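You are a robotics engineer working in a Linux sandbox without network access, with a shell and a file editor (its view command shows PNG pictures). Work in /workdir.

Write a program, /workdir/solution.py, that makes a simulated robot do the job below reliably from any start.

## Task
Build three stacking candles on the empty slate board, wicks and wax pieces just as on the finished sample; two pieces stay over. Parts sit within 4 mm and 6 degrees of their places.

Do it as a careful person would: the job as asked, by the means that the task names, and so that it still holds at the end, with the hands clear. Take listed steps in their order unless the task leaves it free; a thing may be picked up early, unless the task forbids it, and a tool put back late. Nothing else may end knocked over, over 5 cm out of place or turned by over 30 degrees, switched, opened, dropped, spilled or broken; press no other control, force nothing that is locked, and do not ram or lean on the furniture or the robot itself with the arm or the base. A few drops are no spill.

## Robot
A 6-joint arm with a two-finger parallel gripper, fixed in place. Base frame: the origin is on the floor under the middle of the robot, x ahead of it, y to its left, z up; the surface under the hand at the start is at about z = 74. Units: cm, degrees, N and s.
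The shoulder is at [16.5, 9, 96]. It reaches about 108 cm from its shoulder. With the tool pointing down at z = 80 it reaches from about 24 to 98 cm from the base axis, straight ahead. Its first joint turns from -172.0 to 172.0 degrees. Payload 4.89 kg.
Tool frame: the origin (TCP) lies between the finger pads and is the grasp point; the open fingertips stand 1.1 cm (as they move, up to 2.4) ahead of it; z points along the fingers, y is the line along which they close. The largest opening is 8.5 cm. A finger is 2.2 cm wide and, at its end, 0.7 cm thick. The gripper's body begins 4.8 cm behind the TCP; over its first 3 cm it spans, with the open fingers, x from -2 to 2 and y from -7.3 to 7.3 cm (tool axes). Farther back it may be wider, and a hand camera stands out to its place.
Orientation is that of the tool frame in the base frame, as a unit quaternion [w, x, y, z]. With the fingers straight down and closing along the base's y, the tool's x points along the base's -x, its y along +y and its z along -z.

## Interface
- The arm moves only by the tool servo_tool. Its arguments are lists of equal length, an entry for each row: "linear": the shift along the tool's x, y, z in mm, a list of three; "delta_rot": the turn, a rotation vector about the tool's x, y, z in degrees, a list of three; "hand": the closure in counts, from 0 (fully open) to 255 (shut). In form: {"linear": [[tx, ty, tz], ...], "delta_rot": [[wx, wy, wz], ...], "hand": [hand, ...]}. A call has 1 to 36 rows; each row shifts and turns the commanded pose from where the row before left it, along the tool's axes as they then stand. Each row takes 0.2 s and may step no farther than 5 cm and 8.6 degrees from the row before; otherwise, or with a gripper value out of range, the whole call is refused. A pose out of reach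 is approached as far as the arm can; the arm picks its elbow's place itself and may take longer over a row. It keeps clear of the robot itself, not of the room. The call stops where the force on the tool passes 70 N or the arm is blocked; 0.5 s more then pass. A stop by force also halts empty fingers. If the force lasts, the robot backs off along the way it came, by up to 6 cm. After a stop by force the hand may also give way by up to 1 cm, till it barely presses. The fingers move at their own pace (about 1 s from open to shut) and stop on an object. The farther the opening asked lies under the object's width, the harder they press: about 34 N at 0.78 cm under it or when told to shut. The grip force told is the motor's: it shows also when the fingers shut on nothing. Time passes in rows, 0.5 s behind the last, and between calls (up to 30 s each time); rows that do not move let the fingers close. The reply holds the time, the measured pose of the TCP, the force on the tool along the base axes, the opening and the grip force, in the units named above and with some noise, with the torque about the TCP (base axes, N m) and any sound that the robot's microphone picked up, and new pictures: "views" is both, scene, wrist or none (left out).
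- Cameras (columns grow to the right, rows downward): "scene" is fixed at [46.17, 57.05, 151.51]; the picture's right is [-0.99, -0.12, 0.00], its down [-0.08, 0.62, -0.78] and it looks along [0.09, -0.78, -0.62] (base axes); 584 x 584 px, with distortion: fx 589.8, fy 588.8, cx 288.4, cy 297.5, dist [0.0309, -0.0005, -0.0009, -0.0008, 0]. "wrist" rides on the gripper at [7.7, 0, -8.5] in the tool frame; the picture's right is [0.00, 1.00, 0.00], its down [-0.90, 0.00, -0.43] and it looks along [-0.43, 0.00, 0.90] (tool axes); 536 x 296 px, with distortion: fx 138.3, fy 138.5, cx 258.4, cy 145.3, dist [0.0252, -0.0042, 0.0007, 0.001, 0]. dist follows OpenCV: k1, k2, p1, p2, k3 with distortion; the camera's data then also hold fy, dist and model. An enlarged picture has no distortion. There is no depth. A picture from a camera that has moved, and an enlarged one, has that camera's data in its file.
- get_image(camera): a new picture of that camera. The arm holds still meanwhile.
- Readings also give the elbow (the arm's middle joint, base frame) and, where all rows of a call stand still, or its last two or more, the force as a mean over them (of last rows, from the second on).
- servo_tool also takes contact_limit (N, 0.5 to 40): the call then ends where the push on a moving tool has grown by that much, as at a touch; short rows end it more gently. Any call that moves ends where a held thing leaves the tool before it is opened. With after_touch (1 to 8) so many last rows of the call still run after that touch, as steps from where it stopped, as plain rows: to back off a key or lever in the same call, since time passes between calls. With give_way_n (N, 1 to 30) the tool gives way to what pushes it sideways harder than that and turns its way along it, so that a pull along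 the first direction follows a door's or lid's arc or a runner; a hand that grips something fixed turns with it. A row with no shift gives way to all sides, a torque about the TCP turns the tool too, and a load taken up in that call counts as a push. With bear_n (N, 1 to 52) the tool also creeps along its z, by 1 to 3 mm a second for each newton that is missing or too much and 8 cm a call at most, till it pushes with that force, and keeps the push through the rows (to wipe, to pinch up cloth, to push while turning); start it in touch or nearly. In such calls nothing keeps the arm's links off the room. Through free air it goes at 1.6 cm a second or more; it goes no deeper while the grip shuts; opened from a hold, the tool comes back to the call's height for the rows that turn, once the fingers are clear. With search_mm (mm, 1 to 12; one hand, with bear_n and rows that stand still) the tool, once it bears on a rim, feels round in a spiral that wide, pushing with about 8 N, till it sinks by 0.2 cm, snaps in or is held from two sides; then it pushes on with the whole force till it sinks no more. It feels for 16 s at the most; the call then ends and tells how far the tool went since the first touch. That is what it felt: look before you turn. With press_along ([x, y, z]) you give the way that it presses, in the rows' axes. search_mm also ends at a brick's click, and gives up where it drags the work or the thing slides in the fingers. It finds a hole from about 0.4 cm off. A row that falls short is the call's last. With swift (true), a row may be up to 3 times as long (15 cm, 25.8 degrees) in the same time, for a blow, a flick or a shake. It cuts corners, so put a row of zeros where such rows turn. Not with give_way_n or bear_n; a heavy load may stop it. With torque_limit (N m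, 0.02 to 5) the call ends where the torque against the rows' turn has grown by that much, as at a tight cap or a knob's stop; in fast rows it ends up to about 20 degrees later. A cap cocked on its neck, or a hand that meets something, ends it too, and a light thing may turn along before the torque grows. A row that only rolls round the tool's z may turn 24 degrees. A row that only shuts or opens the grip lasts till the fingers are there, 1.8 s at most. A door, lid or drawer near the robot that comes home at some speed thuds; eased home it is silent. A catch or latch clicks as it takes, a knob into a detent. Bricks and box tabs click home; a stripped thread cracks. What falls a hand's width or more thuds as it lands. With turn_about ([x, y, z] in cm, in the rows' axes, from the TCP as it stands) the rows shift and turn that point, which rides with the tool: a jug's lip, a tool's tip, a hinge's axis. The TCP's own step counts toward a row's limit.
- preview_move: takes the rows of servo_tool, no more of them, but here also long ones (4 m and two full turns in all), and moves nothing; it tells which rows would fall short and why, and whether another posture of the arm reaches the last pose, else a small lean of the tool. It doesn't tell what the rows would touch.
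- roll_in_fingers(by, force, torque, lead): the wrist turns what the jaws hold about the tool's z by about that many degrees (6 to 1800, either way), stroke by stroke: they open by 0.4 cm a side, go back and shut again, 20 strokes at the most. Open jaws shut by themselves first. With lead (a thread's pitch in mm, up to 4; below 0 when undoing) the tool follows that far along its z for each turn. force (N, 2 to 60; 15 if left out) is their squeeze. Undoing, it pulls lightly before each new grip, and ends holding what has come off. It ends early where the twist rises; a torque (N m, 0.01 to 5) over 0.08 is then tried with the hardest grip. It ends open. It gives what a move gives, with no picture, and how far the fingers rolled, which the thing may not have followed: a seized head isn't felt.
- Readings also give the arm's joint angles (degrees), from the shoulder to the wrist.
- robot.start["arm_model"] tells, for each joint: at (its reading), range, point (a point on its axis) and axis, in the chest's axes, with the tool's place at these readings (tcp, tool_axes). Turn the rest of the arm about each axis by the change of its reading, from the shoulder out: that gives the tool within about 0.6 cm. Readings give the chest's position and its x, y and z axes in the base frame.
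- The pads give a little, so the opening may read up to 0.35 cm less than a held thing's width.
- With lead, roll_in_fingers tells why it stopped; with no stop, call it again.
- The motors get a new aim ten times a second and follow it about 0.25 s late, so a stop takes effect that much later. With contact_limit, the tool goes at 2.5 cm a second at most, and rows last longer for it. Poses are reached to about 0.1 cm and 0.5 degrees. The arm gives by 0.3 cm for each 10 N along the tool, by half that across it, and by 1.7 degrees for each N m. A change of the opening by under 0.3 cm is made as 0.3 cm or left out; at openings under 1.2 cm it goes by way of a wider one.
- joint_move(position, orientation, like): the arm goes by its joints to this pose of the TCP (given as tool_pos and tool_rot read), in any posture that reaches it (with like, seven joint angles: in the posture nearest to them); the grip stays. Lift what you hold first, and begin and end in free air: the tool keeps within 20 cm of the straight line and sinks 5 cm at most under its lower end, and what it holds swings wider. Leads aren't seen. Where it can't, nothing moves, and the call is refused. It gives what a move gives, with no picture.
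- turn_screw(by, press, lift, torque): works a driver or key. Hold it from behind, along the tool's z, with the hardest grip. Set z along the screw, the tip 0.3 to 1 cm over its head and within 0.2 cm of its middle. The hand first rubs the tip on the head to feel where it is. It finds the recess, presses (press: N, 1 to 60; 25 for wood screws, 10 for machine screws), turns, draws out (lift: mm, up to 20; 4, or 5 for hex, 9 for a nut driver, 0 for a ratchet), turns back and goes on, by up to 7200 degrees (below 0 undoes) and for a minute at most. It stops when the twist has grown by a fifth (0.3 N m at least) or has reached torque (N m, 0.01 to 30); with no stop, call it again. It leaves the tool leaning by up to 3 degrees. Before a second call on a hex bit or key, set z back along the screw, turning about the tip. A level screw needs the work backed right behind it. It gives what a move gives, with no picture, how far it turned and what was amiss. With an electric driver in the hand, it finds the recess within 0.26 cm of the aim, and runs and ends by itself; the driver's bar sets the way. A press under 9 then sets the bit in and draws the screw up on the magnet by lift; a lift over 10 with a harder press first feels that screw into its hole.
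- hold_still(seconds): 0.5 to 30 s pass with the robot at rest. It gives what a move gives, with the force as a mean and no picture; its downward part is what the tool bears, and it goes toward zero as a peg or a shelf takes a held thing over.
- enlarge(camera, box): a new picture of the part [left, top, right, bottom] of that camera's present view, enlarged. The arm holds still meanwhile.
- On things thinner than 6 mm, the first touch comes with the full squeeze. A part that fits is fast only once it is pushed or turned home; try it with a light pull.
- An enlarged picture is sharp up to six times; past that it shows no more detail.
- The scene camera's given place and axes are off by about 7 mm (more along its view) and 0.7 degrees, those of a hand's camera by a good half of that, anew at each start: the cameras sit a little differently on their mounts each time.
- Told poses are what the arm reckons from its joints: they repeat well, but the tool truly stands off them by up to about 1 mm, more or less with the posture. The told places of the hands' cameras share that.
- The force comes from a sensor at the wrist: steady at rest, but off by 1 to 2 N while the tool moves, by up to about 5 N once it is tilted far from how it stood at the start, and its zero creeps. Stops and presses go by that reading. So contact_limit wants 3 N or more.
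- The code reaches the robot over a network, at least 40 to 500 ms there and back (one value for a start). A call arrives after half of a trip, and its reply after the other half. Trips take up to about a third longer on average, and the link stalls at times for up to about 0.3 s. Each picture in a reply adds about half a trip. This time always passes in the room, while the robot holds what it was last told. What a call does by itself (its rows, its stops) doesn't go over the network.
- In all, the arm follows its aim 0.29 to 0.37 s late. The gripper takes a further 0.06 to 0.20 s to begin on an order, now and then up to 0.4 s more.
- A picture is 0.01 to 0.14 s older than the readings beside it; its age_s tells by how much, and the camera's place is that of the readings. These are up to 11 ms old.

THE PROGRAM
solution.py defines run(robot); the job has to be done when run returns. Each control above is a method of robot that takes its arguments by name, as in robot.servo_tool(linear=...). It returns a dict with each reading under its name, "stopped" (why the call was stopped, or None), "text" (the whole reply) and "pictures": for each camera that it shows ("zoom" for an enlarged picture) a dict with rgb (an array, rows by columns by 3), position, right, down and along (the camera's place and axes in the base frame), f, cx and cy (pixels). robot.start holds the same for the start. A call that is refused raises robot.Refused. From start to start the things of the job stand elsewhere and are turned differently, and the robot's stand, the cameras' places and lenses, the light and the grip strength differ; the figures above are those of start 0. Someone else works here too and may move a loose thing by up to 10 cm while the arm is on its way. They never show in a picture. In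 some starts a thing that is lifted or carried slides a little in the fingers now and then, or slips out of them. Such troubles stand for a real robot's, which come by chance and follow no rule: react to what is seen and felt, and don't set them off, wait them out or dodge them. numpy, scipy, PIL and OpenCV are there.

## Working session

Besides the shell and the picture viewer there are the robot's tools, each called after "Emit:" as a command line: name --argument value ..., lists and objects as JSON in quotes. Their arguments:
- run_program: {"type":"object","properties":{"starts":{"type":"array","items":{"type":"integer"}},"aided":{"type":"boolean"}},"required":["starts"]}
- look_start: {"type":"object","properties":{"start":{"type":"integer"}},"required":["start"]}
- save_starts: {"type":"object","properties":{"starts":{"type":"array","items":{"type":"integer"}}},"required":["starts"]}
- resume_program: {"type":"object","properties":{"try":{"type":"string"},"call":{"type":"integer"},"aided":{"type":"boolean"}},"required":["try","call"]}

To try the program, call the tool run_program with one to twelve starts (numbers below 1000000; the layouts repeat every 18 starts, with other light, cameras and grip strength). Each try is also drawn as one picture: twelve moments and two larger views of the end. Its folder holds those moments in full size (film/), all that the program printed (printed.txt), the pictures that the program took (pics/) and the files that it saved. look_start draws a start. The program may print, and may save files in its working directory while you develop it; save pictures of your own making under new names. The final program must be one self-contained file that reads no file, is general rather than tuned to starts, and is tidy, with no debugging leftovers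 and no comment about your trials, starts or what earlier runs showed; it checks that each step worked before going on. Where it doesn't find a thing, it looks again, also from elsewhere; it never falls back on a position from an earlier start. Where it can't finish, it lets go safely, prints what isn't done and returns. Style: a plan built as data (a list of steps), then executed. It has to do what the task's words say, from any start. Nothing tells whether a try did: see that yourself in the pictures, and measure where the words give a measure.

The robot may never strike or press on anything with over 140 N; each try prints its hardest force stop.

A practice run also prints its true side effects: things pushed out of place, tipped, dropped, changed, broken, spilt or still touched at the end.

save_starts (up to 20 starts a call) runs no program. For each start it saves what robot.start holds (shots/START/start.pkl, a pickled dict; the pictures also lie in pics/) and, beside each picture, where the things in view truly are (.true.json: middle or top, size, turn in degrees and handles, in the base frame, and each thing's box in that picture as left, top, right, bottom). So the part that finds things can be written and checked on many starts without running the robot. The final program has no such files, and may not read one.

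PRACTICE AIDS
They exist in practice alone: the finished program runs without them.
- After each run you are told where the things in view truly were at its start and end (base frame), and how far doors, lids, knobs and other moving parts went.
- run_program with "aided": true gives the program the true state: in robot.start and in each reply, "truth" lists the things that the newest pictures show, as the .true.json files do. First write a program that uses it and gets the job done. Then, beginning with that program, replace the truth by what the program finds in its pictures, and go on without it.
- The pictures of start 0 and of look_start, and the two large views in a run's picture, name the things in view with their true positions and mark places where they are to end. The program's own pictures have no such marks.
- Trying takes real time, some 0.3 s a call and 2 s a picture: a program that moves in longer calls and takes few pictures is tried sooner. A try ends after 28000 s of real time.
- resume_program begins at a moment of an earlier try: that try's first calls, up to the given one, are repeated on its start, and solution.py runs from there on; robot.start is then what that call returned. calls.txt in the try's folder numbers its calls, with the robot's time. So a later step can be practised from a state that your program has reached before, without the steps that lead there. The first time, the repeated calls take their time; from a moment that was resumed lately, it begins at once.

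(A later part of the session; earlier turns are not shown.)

```bash
cd /workdir && cat src/c_vision.py src/d_arm.py
```

```text
# ------------------------------------------------------------------------------------ pictures

def read_at(image, pixels):
    grid = np.clip(pixels, -1e4, 1e4).astype(np.float32).reshape(len(pixels), -1, 2)
    values = cv2.remap(image, grid, None, cv2.INTER_LINEAR, borderMode=cv2.BORDER_REPLICATE)
    return values.reshape(*pixels.shape[:-1], 3)


def tones_of(rgb):
    """The picture with its shadows lifted, so that edges in them count as well."""
    return np.float32(20 * np.sqrt(rgb * 160 / max(np.percentile(rgb, 90), 60) + 12))


@dataclass
class Shot:
    """A picture and its camera, whose axes are the picture's right, down and along."""
    rgb: np.ndarray
    tones: np.ndarray
    camera: Frame
    focal: float
    centre: np.ndarray
    hidden: np.ndarray

    @staticmethod
    def of(picture):
        u, _, v = np.linalg.svd(np.stack([picture[k] for k in ("right", "down", "along")], axis=1))
        rgb = cv2.GaussianBlur(picture["rgb"].astype(np.float32), (0, 0), 0.7)
        rim = np.pad(np.zeros(np.subtract(rgb.shape[:2], 6), np.uint8), 3, constant_values=1)
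        return Shot(rgb, tones_of(rgb), Frame(np.array(picture["position"], float), u @ v),
                    picture["f"], np.array([picture["cx"], picture["cy"]]), rim)

    def behind(self, clouds):
        """The same picture, with what these convex clouds of points cover marked as hidden."""
        hidden = self.hidden.copy()
        for cloud in clouds:
            if self.camera.into(cloud)[:, 2].min() > 0.5:
                cv2.fillConvexPoly(hidden, cv2.convexHull(np.int32(np.rint(self.project(cloud)))), 1)
        return replace(self, hidden=hidden)

    def behind_spheres(self, spheres):
        rims = unit(lattice([-1, 0, 1], [-1, 0, 1], [-1, 0, 1]))
        return self.behind(spheres[:, None, :3] + (spheres[:, None, 3:] + 0.15) * rims)

    def corrected(self, mount):
        """The same picture, with the camera shifted, turned and its focal length scaled."""
        camera = self.camera.carry(Frame(mount[:3], turn(mount[3:6])))
        return replace(self, camera=camera, focal=self.focal * (1 + mount[6]))

    def project(self, points):
        seen = self.camera.into(points)
        return self.centre + self.focal * seen[..., :2] / np.maximum(seen[..., 2:], 1e-3)

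    def cells(self, pixels):
        """The rows and columns of these pixels, or of the picture's rim where they lie beyond."""
        cells = np.clip(np.rint(pixels[..., ::-1]), 0, np.subtract(self.hidden.shape, 1))
        return tuple(np.moveaxis(cells.astype(int), -1, 0))

    def shows(self, pixels):
        return self.hidden[self.cells(pixels)] == 0

    def pixels_per_cm(self, place):
        return self.focal / max(self.camera.into(place)[2], 1.0)

    def gradients(self, blur):
        """The products xx, xy and yy of the colour gradient, per pixel."""
        image = cv2.GaussianBlur(self.tones, (0, 0), blur)
        dy, dx = np.gradient(image * blur, axis=(0, 1))
        return np.stack([(dx * dx).sum(-1), (dx * dy).sum(-1), (dy * dy).sum(-1)], axis=-1)


def trace(shot, segments, frame, count):
    """About count points along these segments of a thing, with their normals in the picture."""
    ends = shot.project(frame.out(segments))
    lengths = np.linalg.norm(np.diff(shot.camera.into(frame.out(segments)), axis=1)[:, 0], axis=1)
    lengths *= np.sqrt(np.maximum(1e-4, 1 - (unit(np.diff(segments, axis=1)[:, 0]) * unit(
        frame.into(shot.camera.place) - segments[:, 0])).sum(-1) ** 2))
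    total = np.cumsum(lengths)
    marks = (np.arange(count) + 0.5) / count * total[-1]
    index = np.searchsorted(total, marks)
    part = ((total[index] - marks) / lengths[index])[:, None]
    points = segments[index, 0] * part + segments[index, 1] * (1 - part)
    return points, unit(ends[index, 1] - ends[index, 0]) @ np.array([[0.0, -1.0], [1.0, 0.0]])


def visible_edges(shot, model, frame, count=240):
    return trace(shot, model.edges(frame.into(shot.camera.place)), frame, count)


def nearest_edges(shot, pixels, normals, reach):
    """How far along each normal the best colour edge lies, and how strong it is."""
    offsets = span(reach + 1, 0.5)
    line = pixels[:, None] + offsets[:, None] * normals[:, None]
    along = normals[:, None, ::-1] * [1.5, -1.5]
    colours = sum(read_at(shot.tones, line + k * along) for k in (-1, 0, 1)) / 3
    slope = np.linalg.norm(np.gradient(colours, 0.5, axis=1), axis=2)
    peak = (slope[:, 1:-1] >= slope[:, :-2]) & (slope[:, 1:-1] > slope[:, 2:])
    merit = peak * np.sqrt(slope[:, 1:-1]) * np.exp(-0.5 * (offsets[1:-1] / reach) ** 2)
    best = merit.argmax(axis=1) + 1
    before, top, after = (slope[np.arange(len(best)), best + k] for k in (-1, 0, 1))
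    fraction = np.clip(0.5 * (after - before) / (2 * top - before - after + 1e-6), -0.5, 0.5)
    return offsets[best] + 0.5 * fraction, top * (merit.max(axis=1) > 0) * shot.shows(pixels)


def edge_support(shots, model, frame):
    """The share of a model's edges in view that the pictures bear out, from 0 to 1."""
    shares = []
    for shot in shots:
        points, normals = visible_edges(shot, model, frame)
        pixels = shot.project(frame.out(points))
        slack = max(0.8, 0.035 * shot.pixels_per_cm(frame.place))
        offset, strength = nearest_edges(shot, pixels, normals, 2.5 * slack)
        share = strength ** 2 / (strength ** 2 + 9) * np.exp(-0.5 * (offset / slack) ** 2)
        shares.append(share[shot.shows(pixels)])
    shares = np.concatenate(shares)
    return float(shares.sum() / max(len(shares), 100))


def edge_scores(shots, model, turns, places, step):
    """How well the pictures show a model's edges at these turns and places, about a step apart."""
    scores = np.zeros((len(turns), len(places)))
    middle = places.mean(axis=0)
    for shot in shots:
        gradients = shot.gradients(max(0.8, 0.45 * step * shot.pixels_per_cm(middle)))
        for k, axes in enumerate(turns):
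            points, normals = visible_edges(shot, model, Frame(middle, axes), 120)
            pixels = shot.project(points @ axes.T + places[:, None])
            xx, xy, yy = np.moveaxis(gradients[shot.cells(pixels)], -1, 0)
            x, y = normals.T
            across = xx * x * x + 2 * xy * x * y + yy * y * y
            strength = np.sqrt(np.maximum(across - 6 * (xx + yy - across), 0))
            scores[k] += (shot.shows(pixels) * strength / (strength + 6)).mean(axis=1)
    return scores / len(shots)


def scan(shots, model, turns, places, step):
    scores = edge_scores(shots, model, turns, places, step)
    k, j = np.unravel_index(scores.argmax(), scores.shape)
    return Frame(places[j], turns[k])


def align(shots, model, frame, spread, reach, basis=np.eye(3), mount_spread=np.zeros(7)):
    """Fits a model's edges to the pictures, looking for them up to reach cm away.

    spread tells how far the frame may be off: along and about the axes of basis. mount_spread
    tells the same of the camera. Gives the frame and the correction of the camera's mount.
    """
    spreads = np.array([*spread, *mount_spread], float)
    free = np.flatnonzero(spreads)
    change = np.zeros(len(spreads))

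    def moved(x):
        return Frame(frame.place + basis @ x[:3], turn(basis @ x[3:6]) @ frame.axes)

    def misfit(x, matches):
        now = moved(x)
        return np.concatenate([((shot.corrected(x[6:]).project(now.out(points)) - pixels) * normals)
                               .sum(-1) for shot, points, pixels, normals in matches])

    for radius in np.geomspace(max(2.0, reach * shots[0].pixels_per_cm(frame.place)), 2.0, 6):
        matches, trust = [], []
        for shot in shots:
            view = shot.corrected(change[6:])
            points, normals = visible_edges(view, model, moved(change))
            pixels = view.project(moved(change).out(points))
            offset, strength = nearest_edges(view, pixels, normals, radius)
            matches.append((shot, points, pixels + offset[:, None] * normals, normals))
            trust.append(strength ** 2 / (strength ** 2 + 16))
        for _ in range(3):
            error = misfit(change, matches)
            slopes = np.stack([misfit(change + 1e-3 * np.eye(len(change))[k], matches) - error
                               for k in free], axis=1) * 1e3
            weight = np.concatenate(trust) / (1 + (error / (0.35 * radius)) ** 2) ** 2 / radius ** 2
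            prior = 1 / spreads[free] ** 2
            change[free] -= np.linalg.solve((slopes.T * weight) @ slopes + np.diag(prior),
                                            (slopes.T * weight) @ error + prior * change[free])
    return moved(change), change[6:]


def locate(shots, model, frame, reach, swing):
    """Finds a level thing that is up to reach cm and swing degrees off from this frame."""
    extent, step = abs(model.edges(UP * 50 + 20)[..., :2]).max(), np.inf
    while step > 0.2:
        step = max(reach / 5, 0.12)
        yaw_step = np.degrees(1.3 * step / extent)
        frame = scan(shots, model, [turn(UP * yaw) @ frame.axes for yaw in span(swing, yaw_step)],
                     frame.place + lattice(span(reach, step), span(reach, step), [0.0]), step)
        reach, swing = 1.5 * step, min(swing, 1.2 * yaw_step)
    return align(shots, model, frame, (0.3, 0.3, 0, 0, 0, 2 * swing), 0.2)[0]


def hue_of(rgb):
    """A vector that tells a colour apart from others, however bright the light."""
    grey = np.mean(rgb, axis=-1, keepdims=True)
    return (rgb - grey) / (np.linalg.norm(rgb - grey, axis=-1, keepdims=True) + 0.15 * grey + 1)


def colour_of(shots, shape, frame, stacked=False):
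    """The hue of a piece's side and, unless it is in a stack, of its top."""
    points, normals = shape.skin(with_top=not stacked)
    colours = []
    for shot in shots:
        pixels = shot.project(frame.out(points))
        facing = (normals * unit(frame.into(shot.camera.place) - points)).sum(axis=1)
        colours.append(read_at(shot.rgb, pixels)[shot.shows(pixels) & (facing > 0.8 * facing.max())])
    colours = np.concatenate(colours)
    return hue_of(np.median(colours, axis=0)) if len(colours) else np.zeros(3)


# ------------------------------------------------------------------------- views from straight up

def soft(value, threshold, width):
    """Near 1 above the threshold and near 0 below it."""
    return 0.5 + 0.5 * np.tanh((value - threshold) / width)


@dataclass
class TopView:
    """A level plane as seen from straight above: log colours, by the x and y of a frame."""
    frame: Frame
    cell: float
    points: np.ndarray
    colour: np.ndarray
    known: np.ndarray

    @staticmethod
    def of(shots, frame, size, cell, relative=True):
        """The mean of the pictures; relative colours are those against the plane's usual one."""
        xs, ys = span(size[0] / 2, cell), span(size[1] / 2, cell)
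        points = frame.out(lattice(xs, ys, [0.0]).reshape(len(xs), len(ys), 3))
        colour, weight = np.zeros(points.shape), np.zeros((len(xs), len(ys), 1))
        for shot in shots:
            pixels = shot.project(points)
            seen, logs = shot.shows(pixels), np.log(read_at(shot.rgb, pixels) + 6)
            if seen.any():
                share = (seen / ((points - shot.camera.place) ** 2).sum(axis=-1))[..., None]
                colour += share * (logs - relative * np.median(logs[seen], axis=0))
                weight += share
        return TopView(frame, cell, points, colour / np.maximum(weight, 1e-12), weight[..., 0] > 0)

    def best_match(self, layers, size, allowed=True):
        """The level frame where the patterns (functions of x and y) fit their maps best."""
        reach = span(round(np.hypot(*size) / 2 / self.cell + 4) * self.cell, self.cell)
        offsets = lattice(reach, reach, [0.0]).reshape(len(reach), len(reach), 3)
        best = (-np.inf, None)
        for yaw in np.arange(0, 180, 90 * self.cell / max(size)):
            x, y, _ = np.moveaxis(offsets @ turn(UP * yaw), -1, 0)
            score = sum(cv2.filter2D(np.float32(image), -1, np.float32(pattern(x, y)),
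                                     borderType=cv2.BORDER_CONSTANT) for image, pattern in layers)
            score = np.where(allowed, score * self.cell ** 2 / (size[0] * size[1]), -np.inf)
            if score.max() > best[0]:
                spot = self.points[np.unravel_index(score.argmax(), score.shape)]
                best = (float(score.max()), Frame.level(spot, self.frame.yaw + yaw))
        return best


def within(x, y, size, border=0.0):
    return (abs(x) < size[0] / 2 + border) & (abs(y) < size[1] / 2 + border)


def slab(size, border):
    """The pattern of a rectangle that stands out from a border around it."""
    return lambda x, y: 2.0 * within(x, y, size) - within(x, y, size, border)


def saucers(x, y):
    return np.hypot(x - SOCKET_PITCH * np.clip(np.rint(x / SOCKET_PITCH), -1, 1), y) < SAUCER_RADIUS


def spot_table(shots):
    """The table: a khaki rectangle on a red floor, with the wall on the side away from the robot."""
    evidence = 0
    for shot in shots:
        view = TopView.of([shot], Frame(UP * TABLE_Z), (280, 280), 1.5, relative=False)
        red, green, blue = np.moveaxis(view.colour, -1, 0)
        khaki = soft(green - 0.68 * red - 0.32 * blue, -0.065, 0.02) * soft(red - blue, 0.2, 0.06)
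        evidence += view.known * soft(red, np.log(45), 0.1) * (2 * khaki - 1)
    score, table = view.best_match([(evidence, slab(TABLE_SIZE, 4.5))], TABLE_SIZE)
    if table.axes[:, 1] @ table.place < 0:
        table = Frame.level(table.place, table.yaw + 180)
    return score / len(shots), table


def spot_board(view, apart_from=None):
    """A slate board with brass saucers; the empty one shows them best."""
    red, _, blue = np.moveaxis(view.colour, -1, 0)
    slate = soft(blue - red, 0.25, 0.08) * soft(-red, 0.2, 0.1)
    brass = soft(red - blue, 0.45, 0.1)
    allowed = apart_from is None or ~within(
        *np.moveaxis(apart_from.into(view.points), -1, 0)[:2], 1.8 * np.array(BOARD_SIZE))
    return view.best_match([(slate, lambda x, y: slab(BOARD_SIZE, 1.2)(x, y) - saucers(x, y)),
                            (brass, saucers)], BOARD_SIZE[:2], allowed)


def spot_rack(view):
    red, green, _ = np.moveaxis(view.colour, -1, 0)
    walnut = soft(red - green, 0.1, 0.05) * soft(-green, 0.25, 0.1) * soft(green - red, -0.8, 0.1)
    walnut *= view.frame.into(view.points)[..., 1] < TABLE_SIZE[1] / 2 - 4.5
    return view.best_match([(walnut, slab(RACK_SIZE, 1.2))], RACK_SIZE[:2])


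def numbered(shots, board):
    """The board's frame, turned so that the printed numbers are on its -y side."""
    def print_contrast(frame):
        patch = lattice(span(0.4, 0.1), span(0.6, 0.1), [0.0]) - [0, NUMBER_OFFSET, 0]
        contrasts = [0.0]
        for shot, socket in itertools.product(shots, SOCKETS):
            pixels = shot.project(frame.out([socket + patch + [dx, 0, 0] for dx in (0, -2.2, 2.2)]))
            if shot.shows(pixels).all() and frame.into(shot.camera.place)[1] < 15:
                number, *beside = np.log(read_at(shot.rgb, pixels).min(axis=-1).mean(axis=-1) + 6)
                contrasts.append(np.clip(number - max(beside), 0, 0.5))
        return sum(contrasts)

    return max((board, Frame.level(board.place, board.yaw + 180)), key=print_contrast)


def roundness(view):
    """How far colour edges close in around each spot as those of a piece do, from 0 to 1."""
    dx, dy = np.gradient(cv2.GaussianBlur(view.colour, (0, 0), 0.8), view.cell, axis=(0, 1))
    edges = ((dx + 1j * dy) ** 2).sum(axis=-1) * cv2.erode(np.uint8(view.known), np.ones((5, 5)))
    edges /= abs(edges) + 0.3 ** 2
    reach = span(10 * view.cell, view.cell)
    offsets = reach[:, None] + 1j * reach
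    ring = (abs(abs(offsets) - 2.2) < 0.8) * np.exp(2j * np.angle(offsets))
    return sum(cv2.filter2D(np.float32(part(edges)), -1, np.float32(part(ring)),
                            borderType=cv2.BORDER_CONSTANT) for part in (np.real, np.imag)
               ) / abs(ring).sum()


def spot_pieces(shots, table, least=0.33):
    """The places on the table where a piece may lie, the likeliest first."""
    plane = Frame(table.place + UP * 2.0, table.axes)
    views = [TopView.of([shot], plane, np.add(TABLE_SIZE, 8), 0.35) for shot in shots]
    score = np.max([roundness(view) for view in views], axis=0)
    score *= within(*np.moveaxis(plane.into(views[0].points), -1, 0)[:2], TABLE_SIZE)
    peaks = score >= np.maximum(least, cv2.dilate(score, np.ones((15, 15))))
    return views[0].points[peaks][np.argsort(-score[peaks])] - UP * 2.0
# ----------------------------------------------------------------------------------------- arm
# For keeping clear of things, the hand and the arm are clouds of spheres (x, y, z, radius).

def packed(low, high, radius):
    """Spheres that fill a box."""
    return lattice(*[np.linspace(a + radius, b - radius, round((b - a - 2 * radius) / radius / 1.3) + 1)
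                     for a, b in zip(low, high)], [radius])


def chain(start, end, radius):
    count = int(np.ceil(np.linalg.norm(np.subtract(end, start)) / radius)) + 1
    return np.linspace([*start, radius], [*end, radius], count)


def carried(frame, spheres):
    return np.column_stack([frame.out(spheres[:, :3]), spheres[:, 3]])


def fingertip(opening):
    """How far the fingertips stand ahead of the TCP."""
    return np.sqrt(5.7 ** 2 - (opening / 2 - 0.57) ** 2) - 3.3


def finger_spheres(opening):
    y, z = opening / 2, fingertip(opening)
    finger = np.concatenate([
        packed((-1.1, y, z - 3.75), (1.1, y + 0.7, z), 0.35),
        packed((-1.3, y + 0.3, z - 4.8), (1.3, y + 1.3, z - 1.2), 0.5),
        *[chain((x, y + 0.8, z - 4.6), (x, y + 2.7, z - 5.3), 0.9) for x in (-0.4, 0.4)],
        chain((0, y + 2.7, z - 5.3), (0, 5.2 + opening / 8, -7), 1.1),
        *[chain((x, y + 0.6, z - 4.8), (x, 1.3, -8.1), 0.8) for x in (-1.2, 1.2)],
        chain((0, 5.2 + opening / 8, -7), (0, 3, -9.5), 1.1)])
    return np.concatenate([finger, finger * [1, -1, 1, 1]])


HAND_SPHERES = np.concatenate([
    packed((-3, -4.2, -11), (3, 4.2, -7.8), 1.5),
    chain((0, 0, -12.5), (0, 0, -WRIST_TO_TCP), 4.0),
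    packed((-5.45, -2.1, -11.7), (-3.15, 2.1, -8.2), 0.55),
    carried(Frame(np.array([7.7, 0, -8.5]), turn([0, -25.4, 0])),
            packed((-1.3, -1.3, -2.6), (1.3, 1.3, 0), 0.55)),
    chain((8.5, 0, -11), (3, 0, -14), 0.8)])


def arm_spheres(tools, shoulder):
    """The wrist and forearm for each of these tool frames, and whether the arm gets there."""
    along = np.array([tool.axes[:, 2] for tool in tools])
    wrist = np.array([tool.place for tool in tools]) - WRIST_TO_TCP * along
    x, y, _ = (wrist - shoulder).T
    swing = np.degrees(np.arctan2(y, x) - np.arcsin(np.minimum(WRIST_SIDE / np.hypot(x, y), 1)))
    side = direction(swing + 90)
    second = wrist - WRIST_LINK * unit(np.cross(along, side))
    first = second - WRIST_SIDE * side
    reach = np.linalg.norm(first - shoulder, axis=1, keepdims=True)
    out = (first - shoulder) / reach
    ahead = (UPPER_ARM ** 2 - FOREARM ** 2 + reach ** 2) / (2 * reach)
    rise = np.sqrt(np.maximum(UPPER_ARM ** 2 - ahead ** 2, 0))
    elbow = shoulder + ahead * out + rise * np.cross(out, side)
    centres = np.concatenate([np.linspace(wrist, second, 3), np.linspace(second, first, 4)[1:],
                              np.linspace(first, elbow, 8)[1:]]).swapaxes(0, 1)
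    within_reach = (reach[:, 0] < UPPER_ARM + FOREARM - 2) & (np.hypot(x, y) > WRIST_SIDE + 6)
    steady = (abs((along * side).sum(axis=1)) < 0.9) & (abs(swing) < SWING_LIMIT)
    return np.pad(centres, ((0, 0), (0, 0), (0, 1)), constant_values=5.8), within_reach & steady, swing


class Arm:
    """Moves the hand, grips and takes pictures."""

    def __init__(self, robot):
        self.robot, self.reading, self.counts = robot, robot.start, 0
        self.shoulder = np.add(robot.start["chest position"], robot.start["arm_model"]["point"][0])
        self.whole_view = Shot.of(robot.start["pictures"]["wrist"])
        self.lens = self.tool.relative(self.whole_view.camera)
        self.mount = np.zeros(7)

    @property
    def tool(self):
        rotation = Rotation.from_quat(np.roll(self.reading["tool_rot"], -1))
        return Frame(np.array(self.reading["tool_pos"], float), rotation.as_matrix())

    @property
    def pose(self):
        tool, joints = self.tool, self.reading["joint angles"]
        roughly = joints[0] - joints[-1]
        heading = roughly + wrap(angle_of(tool.axes[:, 1]) - 90 - roughly)
        along = tool.axes[:, 2]
        return hand_pose(tool.place, heading, angle_of([-along[2], along @ direction(heading)]))

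    @property
    def opening(self):
        return float(np.clip(self.reading["width"], 0, FULL_OPENING))

    def follow(self, poses, **options):
        """Goes through these poses, one to a row. Tells why it stopped early, if it did."""
        frames = [self.tool, *map(tool_frame, [*poses, poses[-1], poses[-1]])]
        rows = [before.relative(after) for before, after in itertools.pairwise(frames)]
        for first in range(0, len(rows), MAX_ROWS):
            batch = rows[first:first + MAX_ROWS]
            self.reading = self.robot.servo_tool(
                linear=[(10 * row.place).tolist() for row in batch],
                delta_rot=[Rotation.from_matrix(row.axes).as_rotvec(degrees=True).tolist()
                           for row in batch],
                hand=[self.counts] * len(batch), **options)
            if self.reading["stopped"]:
                return self.reading["stopped"]
            if np.linalg.norm(self.tool.place - frames[first + len(batch)].place) > 1.5:
                return "it fell short"
        return None

    def move(self, *corners, step=3.5):
        """Goes through free air in straight lines, with a halt at each corner."""
        poses = []
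        for start, end in itertools.pairwise([self.pose, *corners]):
            poses += [*between(start, end, step, 7.0), end]
        reason = self.follow(poses[:-1])
        if reason:
            raise Failed(f"the hand did not arrive ({reason})")

    def settle(self, pose):
        """Closes the last gap to a pose nearby."""
        for _ in range(3):
            if np.linalg.norm(self.tool.place - pose[:3]) < 0.04:
                break
            self.move(pose, step=1.0)

    def feel(self, pose, force, step=0.5):
        """Goes slowly to a pose, and tells whether a push of this force stopped it before."""
        return self.follow(between(self.pose, pose, step, 3.0), contact_limit=force) is not None

    def grip(self, opening):
        self.counts = int(np.clip(round(255 - opening * COUNTS_PER_CM), 0, 255))
        self.reading = self.robot.servo_tool(linear=[[0, 0, 0]], delta_rot=[[0, 0, 0]],
                                             hand=[self.counts])

    def snap(self, points, margin):
        """An enlarged picture of these points and of what lies within the margin around them."""
        view = replace(self.whole_view, camera=self.tool.carry(self.lens))
        pixels = view.project(np.reshape(points, (-1, 1, 3)) + margin * np.r_[np.eye(3), -np.eye(3)])
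        low, high = pixels.min(axis=(0, 1)), pixels.max(axis=(0, 1))
        size = np.array(view.rgb.shape[1::-1], float)
        half = size / 2 * np.clip(max((high - low) / size), 1 / 6, 1)
        middle = np.clip((low + high) / 2, half, size - half)
        box = np.clip([*(middle - half), *(middle + half)], 0, [*size, *size])
        shot = Shot.of(self.robot.enlarge(camera="wrist", box=box.tolist())["pictures"]["zoom"])
        shot.camera.place = self.tool.place + shot.camera.axes @ self.lens.axes.T @ self.lens.place
        fingers = carried(self.tool, finger_spheres(self.opening))
        return shot.corrected(self.mount).behind_spheres(fingers)
```

```bash
cd /workdir && cat src/e_scene.py src/f_look.py
```

```text
# --------------------------------------------------------------------------------------- scene

@dataclass
class Solid:
    """A block that stands on the origin of its frame, with its upright edges rounded."""
    frame: Frame
    size: tuple
    rounding: float = 0.0

    @staticmethod
    def under(frame, size, centre=(0, 0, 0)):
        """The block whose top has its middle at this point of the frame."""
        return Solid(Frame(frame.out(centre - UP * size[2]), frame.axes), size)

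    @staticmethod
    def post(frame, radius, height):
        return Solid(frame, (2 * radius, 2 * radius, height), radius)

    def grown(self, margin):
        return Solid(self.frame.carry(Frame(-UP * margin)), np.add(self.size, 2 * margin), self.rounding)

    @property
    def top(self):
        return self.corners()[:, 2].max()

    def corners(self):
        flat = (circle(self.rounding, 0, 12)[:, None] + rectangle(
            self.size[0] - 2 * self.rounding, self.size[1] - 2 * self.rounding)[:, 0]).reshape(-1, 3)
        return self.frame.out(np.concatenate([flat, flat + UP * self.size[2]]))

    def distance(self, points):
        x, y, z = np.moveaxis(abs(self.frame.into(points) - UP * self.size[2] / 2), -1, 0)
        x, y = x - self.size[0] / 2 + self.rounding, y - self.size[1] / 2 + self.rounding
        return outside(outside(x, y) - self.rounding, z - self.size[2] / 2)


def outside(a, b):
    """The signed distance from the corner of the plane where both a and b are negative."""
    return np.hypot(np.maximum(a, 0), np.maximum(b, 0)) + np.minimum(np.maximum(a, b), 0)


@dataclass(eq=False)
class Piece:
    shape: Shape
    colour: np.ndarray
    frame: Frame

    @property
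    def solid(self):
        return Solid.post(self.frame, self.shape.radius, self.shape.height)

    @property
    def middle(self):
        return self.frame.out(UP * self.shape.height / 2)

    @property
    def points(self):
        return self.frame.out(self.shape.rings.reshape(-1, 3))

    @property
    def spheres(self):
        radius, height = self.shape.radius, self.shape.height
        return np.concatenate([np.column_stack([circle(radius - 0.5, z, 12), [0.6] * 12])
                               for z in (0.6, height - 0.6)])


@dataclass(eq=False)
class Wick:
    """Its frame stands at its foot, with z along it."""
    length: float
    frame: Frame

    @property
    def solid(self):
        return Solid.post(self.frame, WICK_RADIUS, self.length)

    @property
    def tip(self):
        return self.frame.out(UP * self.length)

    @property
    def points(self):
        return self.solid.corners()

    @property
    def spheres(self):
        return chain(UP * WICK_RADIUS, UP * (self.length - WICK_RADIUS), WICK_RADIUS + 0.05)

    def at(self, z):
        """The point of its axis at this height."""
        axis = self.frame.axes[:, 2]
        return self.frame.place + axis * (z - self.frame.place[2]) / axis[2]


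@dataclass(eq=False)
class Layer:
    """A piece as the sample shows it, with its seat on the board, and the loose one that is like it."""
    shape: Shape
    colour: np.ndarray
    seat: Frame
    piece: Piece = None
    placed: bool = False


@dataclass(eq=False)
class Candle:
    number: int
    wick: Wick
    layers: list

    @property
    def socket(self):
        return SOCKETS[self.number - 1]

    def upright_wick(self, board):
        return Wick(self.wick.length, board.carry(Frame(self.socket - UP * SOCKET_DEPTH)))

    @property
    def pieces(self):
        return [layer.piece for layer in self.layers if layer.placed]


@dataclass
class Scene:
    """What is known of the workplace. Until it has been looked over, anything may stand on it."""
    table: Frame
    board: Frame = None
    sample: Frame = None
    rack: Frame = None
    wicks: list = field(default_factory=list)
    kit: list = field(default_factory=list)  # all pieces
    loose: list = field(default_factory=list)  # those that are known to lie on the table
    candles: list = field(default_factory=list)

    @property
    def things(self):
        return [*self.wicks, *self.loose, *[p for candle in self.candles for p in candle.pieces]]

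    def room(self):
        length, depth = TABLE_SIZE
        return [Solid.under(self.table, (400, depth, 80)),
                Solid.under(self.table, (400, 40, 200), (0, depth / 2 + 20, 120)),
                Solid.under(self.table, (400, 2 * WINDOW_DEPTH, 90), (0, depth / 2, SILL_TOP + 90)),
                Solid.under(self.table, (400, 2 * SILL_DEPTH, SILL_TOP - SILL_UNDER),
                            (0, depth / 2, SILL_TOP)),
                Solid.under(self.table, (80, 120, 15), (length / 2 + 46, 0, 15))]

    def sample_candles(self):
        return [Solid.post(self.sample.carry(Frame(socket)), SHAPES["disc"].radius,
                           max(WICK_LENGTHS) - SOCKET_DEPTH) for socket in SOCKETS]

    def stands(self):
        return [Solid.under(self.board, BOARD_SIZE), Solid.under(self.rack, RACK_SIZE),
                Solid.under(self.sample, BOARD_SIZE), *self.sample_candles()]

    def solids(self, without=()):
        if not self.wicks:
            return [*self.room(), Solid(self.table, (*TABLE_SIZE, max(WICK_LENGTHS) + 2))]
        return [*self.room(), *self.stands(), *[t.solid for t in self.things if t not in without]]

    def move_stand(self, name, frame):
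        """Notes where a board or the rack now is. What stands on it has gone along."""
        old = getattr(self, name)
        for thing in self.things:
            if within(*old.into(thing.frame.place)[:2], RACK_SIZE if name == "rack" else BOARD_SIZE):
                thing.frame = frame.carry(old.relative(thing.frame))
        setattr(self, name, frame)


@dataclass
class Room:
    """Tells where the hand, with this opening and this load, stays clear of these solids."""
    solids: list
    shoulder: np.ndarray
    opening: float
    load: np.ndarray = field(default_factory=lambda: np.zeros((0, 4)))

    def clearance(self, poses):
        """The least distance to anything, up to 3 cm, at each pose; -inf where out of reach."""
        poses = np.reshape(poses, (-1, 5))
        tools = [tool_frame(pose) for pose in poses]
        hand = np.concatenate([finger_spheres(self.opening), HAND_SPHERES, self.load])
        arm, reachable, swing = arm_spheres(tools, self.shoulder)
        spheres = np.concatenate([[carried(tool, hand) for tool in tools], arm], axis=1)
        low = (spheres[..., :3] - spheres[..., 3:]).min(axis=1) - 3
        high = (spheres[..., :3] + spheres[..., 3:]).max(axis=1) + 3
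        gaps = np.where(reachable & (abs(swing - poses[:, 3]) < 160), 3.0, -np.inf)
        for solid in self.solids:
            corners = solid.corners()
            near = ((low < corners.max(axis=0)) & (high > corners.min(axis=0))).all(1) & (gaps > -3)
            if near.any():
                distance = solid.distance(spheres[near, :, :3]) - spheres[near, :, 3]
                gaps[near] = np.minimum(gaps[near], distance.min(axis=1))
        return gaps

    def rising(self, poses, rise):
        """The least clearance on the way straight up from each of these poses."""
        return np.min([self.clearance(shifted(np.array(poses), UP * z))
                       for z in np.linspace(0, rise, int(rise / 1.3) + 2)], axis=0)

    def route(self, start, goal, inward, margin=1.6):
        """The corners of the shortest clear way by places above and behind its two ends."""
        ends = np.array([start, goal])
        tight = np.minimum(self.clearance(ends), margin) - 0.15
        nodes = np.array([shifted(end, UP * rise + back * distance) for end in ends
                          for back in (-direction(end[3]), inward)
                          for rise, distance in lattice([0, 4, 9, 17, 28], [0, 6, 13, 24])])
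        nodes = np.concatenate([ends, np.unique(nodes[self.clearance(nodes) > margin], axis=0)])

        def is_clear(a, b):
            poses = between(a, b, 1.0, 2.5)
            from_ends = np.linalg.norm(poses[:, None, :3] - ends[:, :3], axis=2)
            needed = np.minimum((np.maximum(tight, -2) + 0.12 * from_ends).min(axis=1), margin)
            return all((self.clearance(poses[k::4]) >= needed[k::4]).all()
                       for k in range(min(4, len(poses))))

        def cost(a, b):
            return np.linalg.norm((nodes[a] - nodes[b]) * [1, 1, 1, 0.3, 0.3])

        queue, done = [(0.0, 0.0, [0])], set()
        while queue:
            _, spent, way = heapq.heappop(queue)
            if way[-1] in done or (len(way) > 1 and not is_clear(*nodes[way[-2:]])):
                continue
            if way[-1] == 1:
                return nodes[way[1:]]
            done.add(way[-1])
            for node in set(range(len(nodes))) - done:
                total = spent + cost(way[-1], node) + 4
                heapq.heappush(queue, (total + cost(node, 1), total, [*way, node]))
        raise Failed("there is no clear way for the hand")
# ------------------------------------------------------------------------------------- looking

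class Worker:
    """The arm, what it holds and what it knows of the scene."""

    def __init__(self, robot):
        self.arm = Arm(robot)
        shots = [Shot.of(robot.start["pictures"][camera]) for camera in ("scene", "wrist")]
        self.scene = Scene(spot_table(shots)[1])
        self.held, self.hold = None, None  # a thing, and its frame within that of the tool
        self.detour = 0.0  # by how many degrees a renewed attempt comes from another side

    @property
    def to_wall(self):
        """The heading that faces the wall."""
        return wrap(self.scene.table.yaw + 90)

    def facing(self, board):
        """The heading that faces a board's long side squarely."""
        return self.to_wall + wrap(board.yaw + 90 - self.to_wall, 180)

    def room(self):
        room = Room(self.scene.solids([self.held]), self.arm.shoulder, self.arm.opening)
        return replace(room, load=carried(self.hold, self.held.spheres)) if self.held else room

    def travel(self, goal):
        self.arm.move(*self.room().route(self.arm.pose, goal, -direction(self.to_wall)))

    def face(self, target, spot, heading, lean):
        """Brings the target to this spot of the tool frame, from the nearest clear direction."""
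        changes = lattice(span(60, 15), np.arange(0, 41, 10), [0, 3, 7, 12])
        changes = changes[np.argsort(np.linalg.norm(changes * [1, 1.2, 3], axis=1), kind="stable")]
        poses = np.array([putting(spot + UP * back, target, heading + self.detour + swing,
                                  min(lean + more, 45)) for swing, more, back in changes])
        room = self.room()
        for batch in np.array_split(poses, 10):
            for pose in batch[room.clearance(batch) > 1.8][:1]:
                return self.travel(pose)
        raise Failed("there is no clear place to look from")

    def both_sides(self, target, spot, heading, lean, swing):
        """Faces the target from the left and from the right, and yields at each halt."""
        for side in sorted((heading - swing, heading + swing), key=lambda h: abs(h - self.arm.pose[3])):
            yield self.face(target, spot, side, lean)

    def snap(self, points, margin, *subjects):
        """A picture in which the things that stand before the subjects are marked as hidden."""
        shot = self.arm.snap(points, margin)
        if self.held:
            self.held.frame = self.arm.tool.carry(self.hold)
        eye = shot.camera.place
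        depth = min((apart(subject.frame.place, eye) for subject in subjects), default=np.inf)
        return shot.behind(thing.points for thing in {*self.scene.things, self.held} - {None, *subjects}
                           if apart(thing.frame.place, eye) < depth - 1)


def stations(worker):
    """Takes the hand along the table, high above it. Yields how far along it is at each halt."""
    side = -1 if worker.scene.table.into(worker.arm.tool.place)[0] > 0 else 1
    for along in side * span(44, 22):
        target = worker.scene.table.out([along - worker.detour / 4, -2.5, 0])
        worker.face(target, (1.5, 0, 31), worker.to_wall - worker.detour * 0.7, 0)
        yield along


def overview(worker):
    """Wide pictures of the whole table."""
    if not worker.held:
        worker.arm.grip(FULL_OPENING)
    depth = TABLE_SIZE[1] / 2
    return [worker.arm.snap(worker.scene.table.out([[along, -depth, 3], [along, depth, 3]]), 4.5)
            for along in stations(worker)]


def table_view(shots, table, height):
    return TopView.of(shots, Frame(table.place + UP * height, table.axes), TABLE_SIZE, 0.5)


def find_board(shots, table, apart_from):
    rough = spot_board(table_view(shots, table, BOARD_SIZE[2]), apart_from)[1]
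    return locate(shots, BOARD_EDGES, rough, 1.5, 3)


def find_rack(shots, scene):
    boards = [Solid.under(frame, BOARD_SIZE).corners() for frame in (scene.board, scene.sample)]
    view = table_view([shot.behind(boards) for shot in shots], scene.table, RACK_SIZE[2])
    return locate(shots, RACK_EDGES, spot_rack(view)[1], 3.0, 6)


def find_stands(worker):
    """Finds the table, the empty board, the sample and the rack, and calibrates the camera."""
    worker.scene, worker.arm.mount = Scene(worker.scene.table), np.zeros(7)
    scene, shots = worker.scene, overview(worker)
    board = spot_board(table_view(shots, scene.table, BOARD_SIZE[2]))[1]
    board, mount = align(shots, BOARD_EDGES, board, (1, 1, 0, 0, 0, 3), 1, mount_spread=MOUNT_SPREAD)
    shots = [shot.corrected(mount) for shot in shots]
    if edge_support(shots, BOARD_EDGES, board) < 0.5:
        raise Failed("the empty board is not in view")
    scene.table = align(shots, TABLE_EDGES, scene.table, (3, 3, 0, 0, 0, 2), 4)[0]
    scene.board = numbered(shots, board)
    scene.sample = numbered(shots, find_board(shots, scene.table, apart_from=board))
    scene.rack = find_rack(shots, scene)
    scene.wicks = [Wick(max(WICK_LENGTHS), scene.rack.carry(Frame(hole - UP * RACK_DEPTH)))
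                   for hole in RACK_HOLES]
    worker.arm.mount = mount
    calibrate(worker)


def calibrate(worker):
    """Finds how the hand camera truly sits, from the saucers as seen from several sides."""
    scene, shots = worker.scene, []
    for swing, lean, spot in ((65, 15, (-1, 0, 14)), (35, 30, (3.5, 0, 12)), (0, 35, (4.5, 0, 11.5)),
                              (0, 0, (-3, 0, 12)), (0, -15, (-6.5, 0, 13)), (-35, 30, (7, 0, 19)),
                              (-65, 10, (1, 0, 22))):
        worker.face(scene.board.place, spot, worker.to_wall + swing, lean)
        shots.append(worker.arm.snap(scene.board.out(SOCKETS), SAUCER_RADIUS + 1))
    board, mount = align(shots, SAUCERS, scene.board, (0.5, 0.5, 0.1, 0, 0, 1), 0.6,
                         mount_spread=MOUNT_SPREAD)
    if edge_support([shot.corrected(mount) for shot in shots], SAUCERS, board) < 0.6:
        raise Failed("the pictures of the saucers do not agree")
    scene.board, worker.arm.mount = board, worker.arm.mount + mount


def track_stands(scene, shots):
    """Notices if a board or the rack is no longer where it stood."""
    for name, model, find in (
            ("board", BOARD_EDGES, lambda: find_board(shots, scene.table, scene.sample)),
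            ("sample", BOARD_EDGES, lambda: find_board(shots, scene.table, scene.board)),
            ("rack", RACK_EDGES, lambda: find_rack(shots, scene))):
        old, new = getattr(scene, name), find()
        if edge_support(shots, model, new) > edge_support(shots, model, old) + 0.2:
            scene.move_stand(name, Frame.level([*new.place[:2], old.place[2]],
                                               old.yaw + wrap(new.yaw - old.yaw, 180)))


def identify(shots, place):
    """The piece that these pictures show near that place, if any."""
    frames = {shape: locate(shots, shape, Frame(place), 2.0, shape.period / 2)
              for shape in SHAPES.values()}
    supports = {shape: edge_support(shots, shape, frame) for shape, frame in frames.items()}
    *_, second, shape = sorted(supports, key=supports.get)
    if supports[shape] < max(0.42, 1.15 * supports[second]):
        return None
    return Piece(shape, colour_of(shots, shape, frames[shape]), frames[shape])


def recognize(scene, seen, held):
    """The piece of the kit, of those whose place is unknown, that is most like the one seen."""
    alike = [piece for piece in scene.kit
             if piece.shape is seen.shape and piece not in (held, *scene.things)]
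    piece = min(alike, key=lambda piece: np.linalg.norm(piece.colour - seen.colour), default=seen)
    piece.frame = seen.frame
    return piece


def find_pieces(worker):
    """Looks closely, from two sides, wherever the wide pictures show something round and new."""
    scene, wide = worker.scene, overview(worker)
    track_stands(scene, wide)
    stands = [solid.corners() for solid in scene.stands()]
    places = spot_pieces([shot.behind(stands) for shot in wide], scene.table)
    gaps = {piece: apart(places, piece.frame.place).min(initial=np.inf) for piece in scene.loose}
    scene.loose = [piece for piece, gap in gaps.items() if gap < 1.2 and piece in scene.kit]
    places = [place for place in [*places, *[p.frame.place for p, gap in gaps.items() if gap >= 1.2]]
              if all(apart(place, piece.middle) > 2 for piece in scene.loose)]
    shots = [[] for _ in places]
    for along in stations(worker) if places else ():
        for place, views in zip(places, shots):
            if abs(np.clip(scene.table.into(place)[0], -43, 43) - along) < 22.1:
                views.append(worker.arm.snap(place + UP * 2, 4.5).behind(stands))
    for place, views in zip(places, shots):
        seen = identify(views, place)
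        if seen and all(apart(seen.middle, piece.middle) > 3 for piece in scene.loose):
            scene.loose.append(recognize(scene, seen, worker.held))


def fit_wick(shots, model, foot):
    """The frame of a wick that stands in a hole with its foot about there."""
    turns = [turn([x, y, 0]) for x, y in lattice(span(3, 0.6), span(3, 0.6)) if np.hypot(x, y) < 3.3]
    frame = scan(shots, model, turns, foot + lattice(span(0.2, 0.1), span(0.2, 0.1), [0.0]), 0.12)
    return align(shots, model, frame, (0.1, 0.1, 0, 1, 1, 0), 0.15)[0]


def shows_tip(shots, length, frame):
    return edge_support(shots, Stick(length, length - 2.2, length), frame) > 0.42


def find_wicks(worker):
    """Finds how the wicks stand in the rack and which length is where."""
    scene, longest = worker.scene, max(WICK_LENGTHS)
    racks, views = [], [[] for _ in scene.wicks]
    for _ in worker.both_sides(scene.rack.place + UP * 8, (0, 0, 16), worker.to_wall, 25, 40):
        racks.append(worker.arm.snap(scene.rack.out(block(RACK_SIZE)), 1.5))
        for wick, shots in zip(scene.wicks, views):
            shots.append(worker.arm.snap(wick.frame.place + np.outer([2, longest], UP), 1.0))
    scene.move_stand("rack", locate(racks, RACK_EDGES, scene.rack, 1.5, 4))
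    wicks = []
    for wick, shots in zip(scene.wicks, views):
        frame = fit_wick(shots, Stick(longest, 2.5, min(WICK_LENGTHS) - 0.6), wick.frame.place)
        wicks.append(Wick(max((n for n in WICK_LENGTHS if shows_tip(shots, n, frame)), default=0), frame))
    if sorted(wick.length for wick in wicks) != list(WICK_LENGTHS):
        raise Failed("the rack does not show three different wicks")
    scene.wicks = wicks
```

```bash
cd /workdir && cat src/g_sample.py src/h_handle.py
```

```text
# -------------------------------------------------------------------------- reading the sample

def view_sample(worker):
    """Finds just where the sample stands, and yields a level picture of each of its candles."""
    scene, front = worker.scene, worker.facing(worker.scene.sample)
    candles = [solid.corners() for solid in scene.sample_candles()]
    shots = [worker.arm.snap(scene.sample.out(block(BOARD_SIZE)), 1.0).behind(candles)
             for _ in worker.both_sides(scene.sample.place + UP * 7, (1, 0, 16), front, 38, 14)]
    scene.sample = locate(shots, BOARD_EDGES, scene.sample, 1.0, 3)
    for socket in scene.sample.out(SOCKETS):
        worker.face(socket + UP * 9, (-7.7, 0, 9.9), front, 45)
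        yield worker.arm.snap([socket, socket + UP * 17], 3.5)


def read_stack(shot, socket):
    """For each length of wick, the stack of shapes that explains the picture best, and how well.

    A piece should show its edges and be of one colour, which differs from the one below.
    """
    heights = np.arange(0, max(WICK_LENGTHS) - WICK_SURPLUS + 0.1, HEIGHT_STEP)
    places = socket + np.outer(heights, UP)
    edges = {shape: edge_scores([shot], Stacked(shape), [
        turn(UP * yaw) for yaw in span(shape.period / 2, 5)], places, 0.3).max(axis=0)
        for shape in SHAPES.values()}
    front = direction(angle_of(shot.camera.place - socket) + span(24, 6)) * 2.0 + UP * HEIGHT_STEP / 2
    hues = hue_of(np.median(read_at(shot.rgb, shot.project(places[:, None] + front)), axis=1))
    stacks = {0: (0.0, [], None)}
    for level, shape in itertools.product(range(len(heights)), SHAPES.values()):
        top = level + round(shape.height / HEIGHT_STEP)
        if level in stacks and top < len(heights):
            merit, shapes, below = stacks[level]
            hue = np.median(hues[level:top], axis=0)
            merit += shape.height * (edges[shape][level] - 0.3)
            merit -= HEIGHT_STEP * np.minimum(np.linalg.norm(hues[level:top] - hue, axis=1), 0.6).sum()
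            merit += 0 if below is None else 2 * min(np.linalg.norm(hue - below) - 0.3, 0)
            if top not in stacks or merit > stacks[top][0]:
                stacks[top] = (merit, [*shapes, shape], hue)
    return {length: stacks[round((length - WICK_SURPLUS) / HEIGHT_STEP)][:2]
            for length in WICK_LENGTHS}


def read_turns(worker, layers):
    """Finds how the pieces with corners or ribs are turned, from the top of a candle down."""
    sample, above = worker.scene.sample, []
    for layer in reversed(layers):
        shape = layer.shape
        piece = Piece(shape, layer.colour, sample.carry(layer.seat))
        if shape.period:
            shots = [worker.arm.snap(piece.middle, 3).behind(above) for _ in worker.both_sides(
                piece.middle, (0, 0, 10), worker.facing(sample), 25, 22)]
            piece.frame = locate(shots, Stacked(shape), piece.frame, 0.3, shape.period / 2)
            layer.seat = Frame.level(layer.seat.place,
                                     TURN_STEP * round((piece.frame.yaw - sample.yaw) / TURN_STEP))
        above.append(piece.points - UP * 0.15)


def match_pieces(layers, pieces):
    """Gives each layer the loose piece of its shape and colour."""
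    if len(pieces) != len(layers) + SPARE_PIECES:
        raise Failed(f"the sample shows {len(layers)} pieces, and {len(pieces)} are seen on the table")
    misfit = np.array([[np.sum((layer.colour - piece.colour) ** 2) + 10 * (layer.shape != piece.shape)
                        for piece in pieces] for layer in layers])
    rows, columns = linear_sum_assignment(misfit)
    if misfit[rows, columns].max() > 0.62 ** 2:
        raise Failed("a piece of the sample is like none on the table")
    for layer, column in zip(layers, columns):
        layer.piece = pieces[column]


def read_sample(worker):
    """Reads which wick and which pieces make up each candle of the sample."""
    scene, shots = worker.scene, list(view_sample(worker))
    readings = [read_stack(shot, socket) for shot, socket in zip(shots, scene.sample.out(SOCKETS))]
    wicks = max(itertools.permutations(scene.wicks),
                key=lambda order: sum(r[wick.length][0] for r, wick in zip(readings, order)))
    candles = [Candle(number, wick, []) for number, wick in enumerate(wicks, 1)]
    for candle, shot, reading in zip(candles, shots, readings):
        seat = Frame(candle.socket)
        for shape in reading[candle.wick.length][1]:
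            colour = colour_of([shot], shape, scene.sample.carry(seat), stacked=True)
            candle.layers.append(Layer(shape, colour, seat))
            seat = Frame(seat.place + UP * shape.height)
    match_pieces([layer for candle in candles for layer in candle.layers], scene.loose)
    for candle in candles:
        read_turns(worker, candle.layers)
    scene.candles, scene.kit = candles, list(scene.loose)
# ------------------------------------------------------------------------------------ handling

WORK_LEANS = (35, 40, 30, 22)  # for threading, in order of preference
OTHER_LEANS = (20, 0, 10, 30, 40)
GRIP_DEPTH = 1.0  # how far the fingertips reach past the axis of what they grip
GRIP_GAP, SQUEEZE = 1.8, 1.2  # how much wider the fingers open, and how much narrower they shut
HOVER, TIGHTEST = 5.0, 0.35
TOUCH = 5.0


def grasp_pose(shape, place, heading, lean):
    """The pose that grips a piece at its waist, with the fingers clear of what it stands on."""
    tilt = np.radians(lean)
    lowest = 0.25 + GRIP_DEPTH * np.cos(tilt) + FINGER_WIDTH / 2 * abs(np.sin(tilt))
    return putting(UP * (fingertip(shape.width) - GRIP_DEPTH),
                   place + UP * max(shape.waist, lowest), heading, lean)


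def flat_heading(shape, yaw, near):
    """The nearest heading at which the fingers close on two flat sides of a piece."""
    return near + wrap(yaw + shape.period / 2 + 90 - near, shape.period) if shape.period else near


def best_grasp(worker, solids, piece, lean, rise, near, loaded=False):
    """The best pose for holding a piece where it stands and lifting it, and its clearance."""
    shape, frame = piece.shape, piece.frame
    headings = flat_heading(shape, frame.yaw, near) + span(180, shape.period or 15)
    poses = [grasp_pose(shape, frame.place, heading, lean) for heading in headings]
    room = Room([solid for solid in solids if solid.top > frame.place[2] + 0.3],
                worker.arm.shoulder, shape.width + GRIP_GAP)
    if loaded:
        room.load = carried(tool_frame(poses[0]).relative(frame), piece.spheres)
    gaps = room.rising(poses, rise)
    best = np.argmax(np.minimum(gaps, 1.2) - abs(headings - near) / 200 - (gaps < TIGHTEST))
    return gaps[best], poses[best]


def pick_up(worker, scene, piece, lean):
    return best_grasp(worker, scene.solids([piece]), piece, lean, HOVER,
                      worker.to_wall + 3 * worker.detour)


def delivery(worker, solids, board, candle, layer, lean):
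    """The pose that sets a piece on its seat, and the clearance on the way down from the tip."""
    seated, wick = replace(layer.piece, frame=board.carry(layer.seat)), candle.upright_wick(board)
    return best_grasp(worker, [*solids, wick.solid], seated, lean,
                      wick.tip[2] + 1.2 - seated.frame.place[2], worker.facing(board), loaded=True)


def working_grasp(worker, scene, candle, layer):
    """A pose for taking a piece from which it can also be threaded, or None if there is none."""
    solids, options = scene.solids([layer.piece, candle.wick]), []
    for rank, lean in enumerate(WORK_LEANS):
        gap, pose = pick_up(worker, scene, layer.piece, lean)
        if gap > TIGHTEST:
            gap = min(gap, 1.6 * delivery(worker, solids, scene.board, candle, layer, lean)[0])
        if gap > 1.0:
            return pose
        if gap > 0.55:
            options.append((gap - 0.1 * rank, pose))
    return max(options, key=lambda option: option[0], default=(0, None))[1]


def upright_pose(hold, place, heading):
    """The hand pose that stands the held thing upright at this place."""
    x, _, z = hold.axes[:, 2]
    return putting(hold.place, place, heading, angle_of([-z, -x]))


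def width_of(thing):
    return thing.shape.width if isinstance(thing, Piece) else 2 * WICK_RADIUS


def close_on(worker, thing):
    """Grips a thing that is between the fingers, which bring it to their middle."""
    arm, width = worker.arm, width_of(thing)
    arm.grip(max(width - SQUEEZE, 0))
    if not width - 0.4 < arm.opening < width + 0.3:
        arm.grip(width + GRIP_GAP)
        draw_back(worker)
        raise Failed("the fingers did not close on it as they should")
    worker.held, worker.hold = thing, arm.tool.relative(thing.frame)
    worker.hold.place[1] = 0


def is_holding(worker):
    return worker.held and worker.arm.opening > width_of(worker.held) - 0.45


def draw_back(worker):
    pose = worker.arm.pose
    worker.arm.move(shifted(pose, UP * 3 - direction(pose[3]) * 4.5), step=1.5)


def let_go(worker):
    thing, worker.held = worker.held, None
    thing.frame = worker.arm.tool.carry(worker.hold)
    worker.arm.grip(max(width_of(thing), worker.arm.opening) + GRIP_GAP)


def lower(worker, pose, slow=0.7):
    """Goes down to a pose, the last stretch slowly. Tells by how much a touch left it short."""
    arm = worker.arm
    if arm.pose[2] < pose[2] + slow + 0.3 or not arm.feel(shifted(pose, UP * slow), TOUCH + 2):
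        arm.feel(pose, TOUCH, step=0.12)
    return arm.pose[2] - pose[2]


def take_piece(worker, piece, pose):
    """Looks at a loose piece from above and from between the fingers, and lifts it."""
    arm, shape = worker.arm, piece.shape
    arm.grip(shape.width + GRIP_GAP)
    worker.travel(shifted(pose, UP * HOVER))
    shots = [worker.snap(piece.middle, shape.radius + 1.3, piece)]
    frame = locate(shots, shape, piece.frame, 0.8, min(shape.period / 2, 10))
    present = edge_support(shots, shape, frame) > 0.4
    if present:
        pose = grasp_pose(shape, frame.place, flat_heading(shape, frame.yaw, pose[3]), pose[4])
        arm.move(shifted(pose, UP * (HOVER - 0.5)))
        present = not arm.feel(pose, TOUCH + 2)
    if present:
        arm.settle(pose)
        shots.append(worker.snap(piece.middle, shape.radius + 0.8, piece))
        frame = align(shots, shape, frame, (0.2, 0.2, 0.08, 0, 0, 2 * bool(shape.period)), 0.15)[0]
        present = edge_support(shots[1:], shape, frame) > 0.35
    if not present:
        worker.scene.loose.remove(piece)
        arm.move(shifted(pose, UP * HOVER))
        raise Failed("the piece is not where it was")
    piece.frame = frame
    worker.scene.loose.remove(piece)
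    close_on(worker, piece)
    arm.move(shifted(pose, UP * HOVER), step=1.5)


def check_hold(worker):
    """Finds how the piece sits in the fingers by now."""
    piece, tool = worker.held, worker.arm.tool
    piece.frame = tool.carry(worker.hold)
    shots = [worker.snap(piece.middle, piece.shape.radius + 1.2, piece)]
    ahead = direction(worker.arm.pose[3])
    basis = np.stack([ahead, np.cross(UP, ahead), UP], axis=1)
    frame = align(shots, piece.shape, piece.frame, (0.15, 0.05, 0.4, 0, 3, 2 * bool(piece.shape.period)),
                  0.5, basis)[0]
    if not is_holding(worker) or edge_support(shots, piece.shape, frame) < 0.3:
        raise Failed("the piece does not sit in the fingers as it should")
    worker.hold = tool.relative(frame)


def free_places(worker, near):
    """Places on the table with room all around, the nearest first."""
    scene, (length, depth) = worker.scene, TABLE_SIZE
    places = scene.table.out(lattice(span(length / 2 - 7, 2), span(depth / 2 - 6, 2), [0.0]))
    gaps = np.min([solid.distance(places + UP) for solid in scene.solids([worker.held])[1:]], axis=0)
    places, gaps = places[gaps > 4], gaps[gaps > 4]
    return places[np.argsort(apart(places, near) - 5 * np.minimum(gaps, 7))]


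def set_down(worker, obstacles):
    """Puts the piece on a free place where it can be taken for threading despite these obstacles."""
    arm, piece = worker.arm, worker.held
    room = Room(obstacles[1:], arm.shoulder, piece.shape.width + GRIP_GAP)
    for place, swing in itertools.product(free_places(worker, arm.tool.place), (0, -30, 30)):
        pose = upright_pose(worker.hold, place, worker.to_wall + swing)
        later = grasp_pose(piece.shape, place, pose[3], WORK_LEANS[0])
        if room.rising([pose, later], HOVER).min() > 1.5:
            break
    else:
        raise Failed("there is no free place on the table")
    worker.travel(shifted(pose, UP * HOVER))
    check_hold(worker)
    pose = upright_pose(worker.hold, place, pose[3])
    arm.move(shifted(pose, UP * 2))
    lower(worker, shifted(pose, -UP * 0.2))
    let_go(worker)
    piece.frame = Frame.level(place, piece.frame.yaw)
    worker.scene.loose.append(piece)
    arm.move(shifted(pose, UP * HOVER))
```

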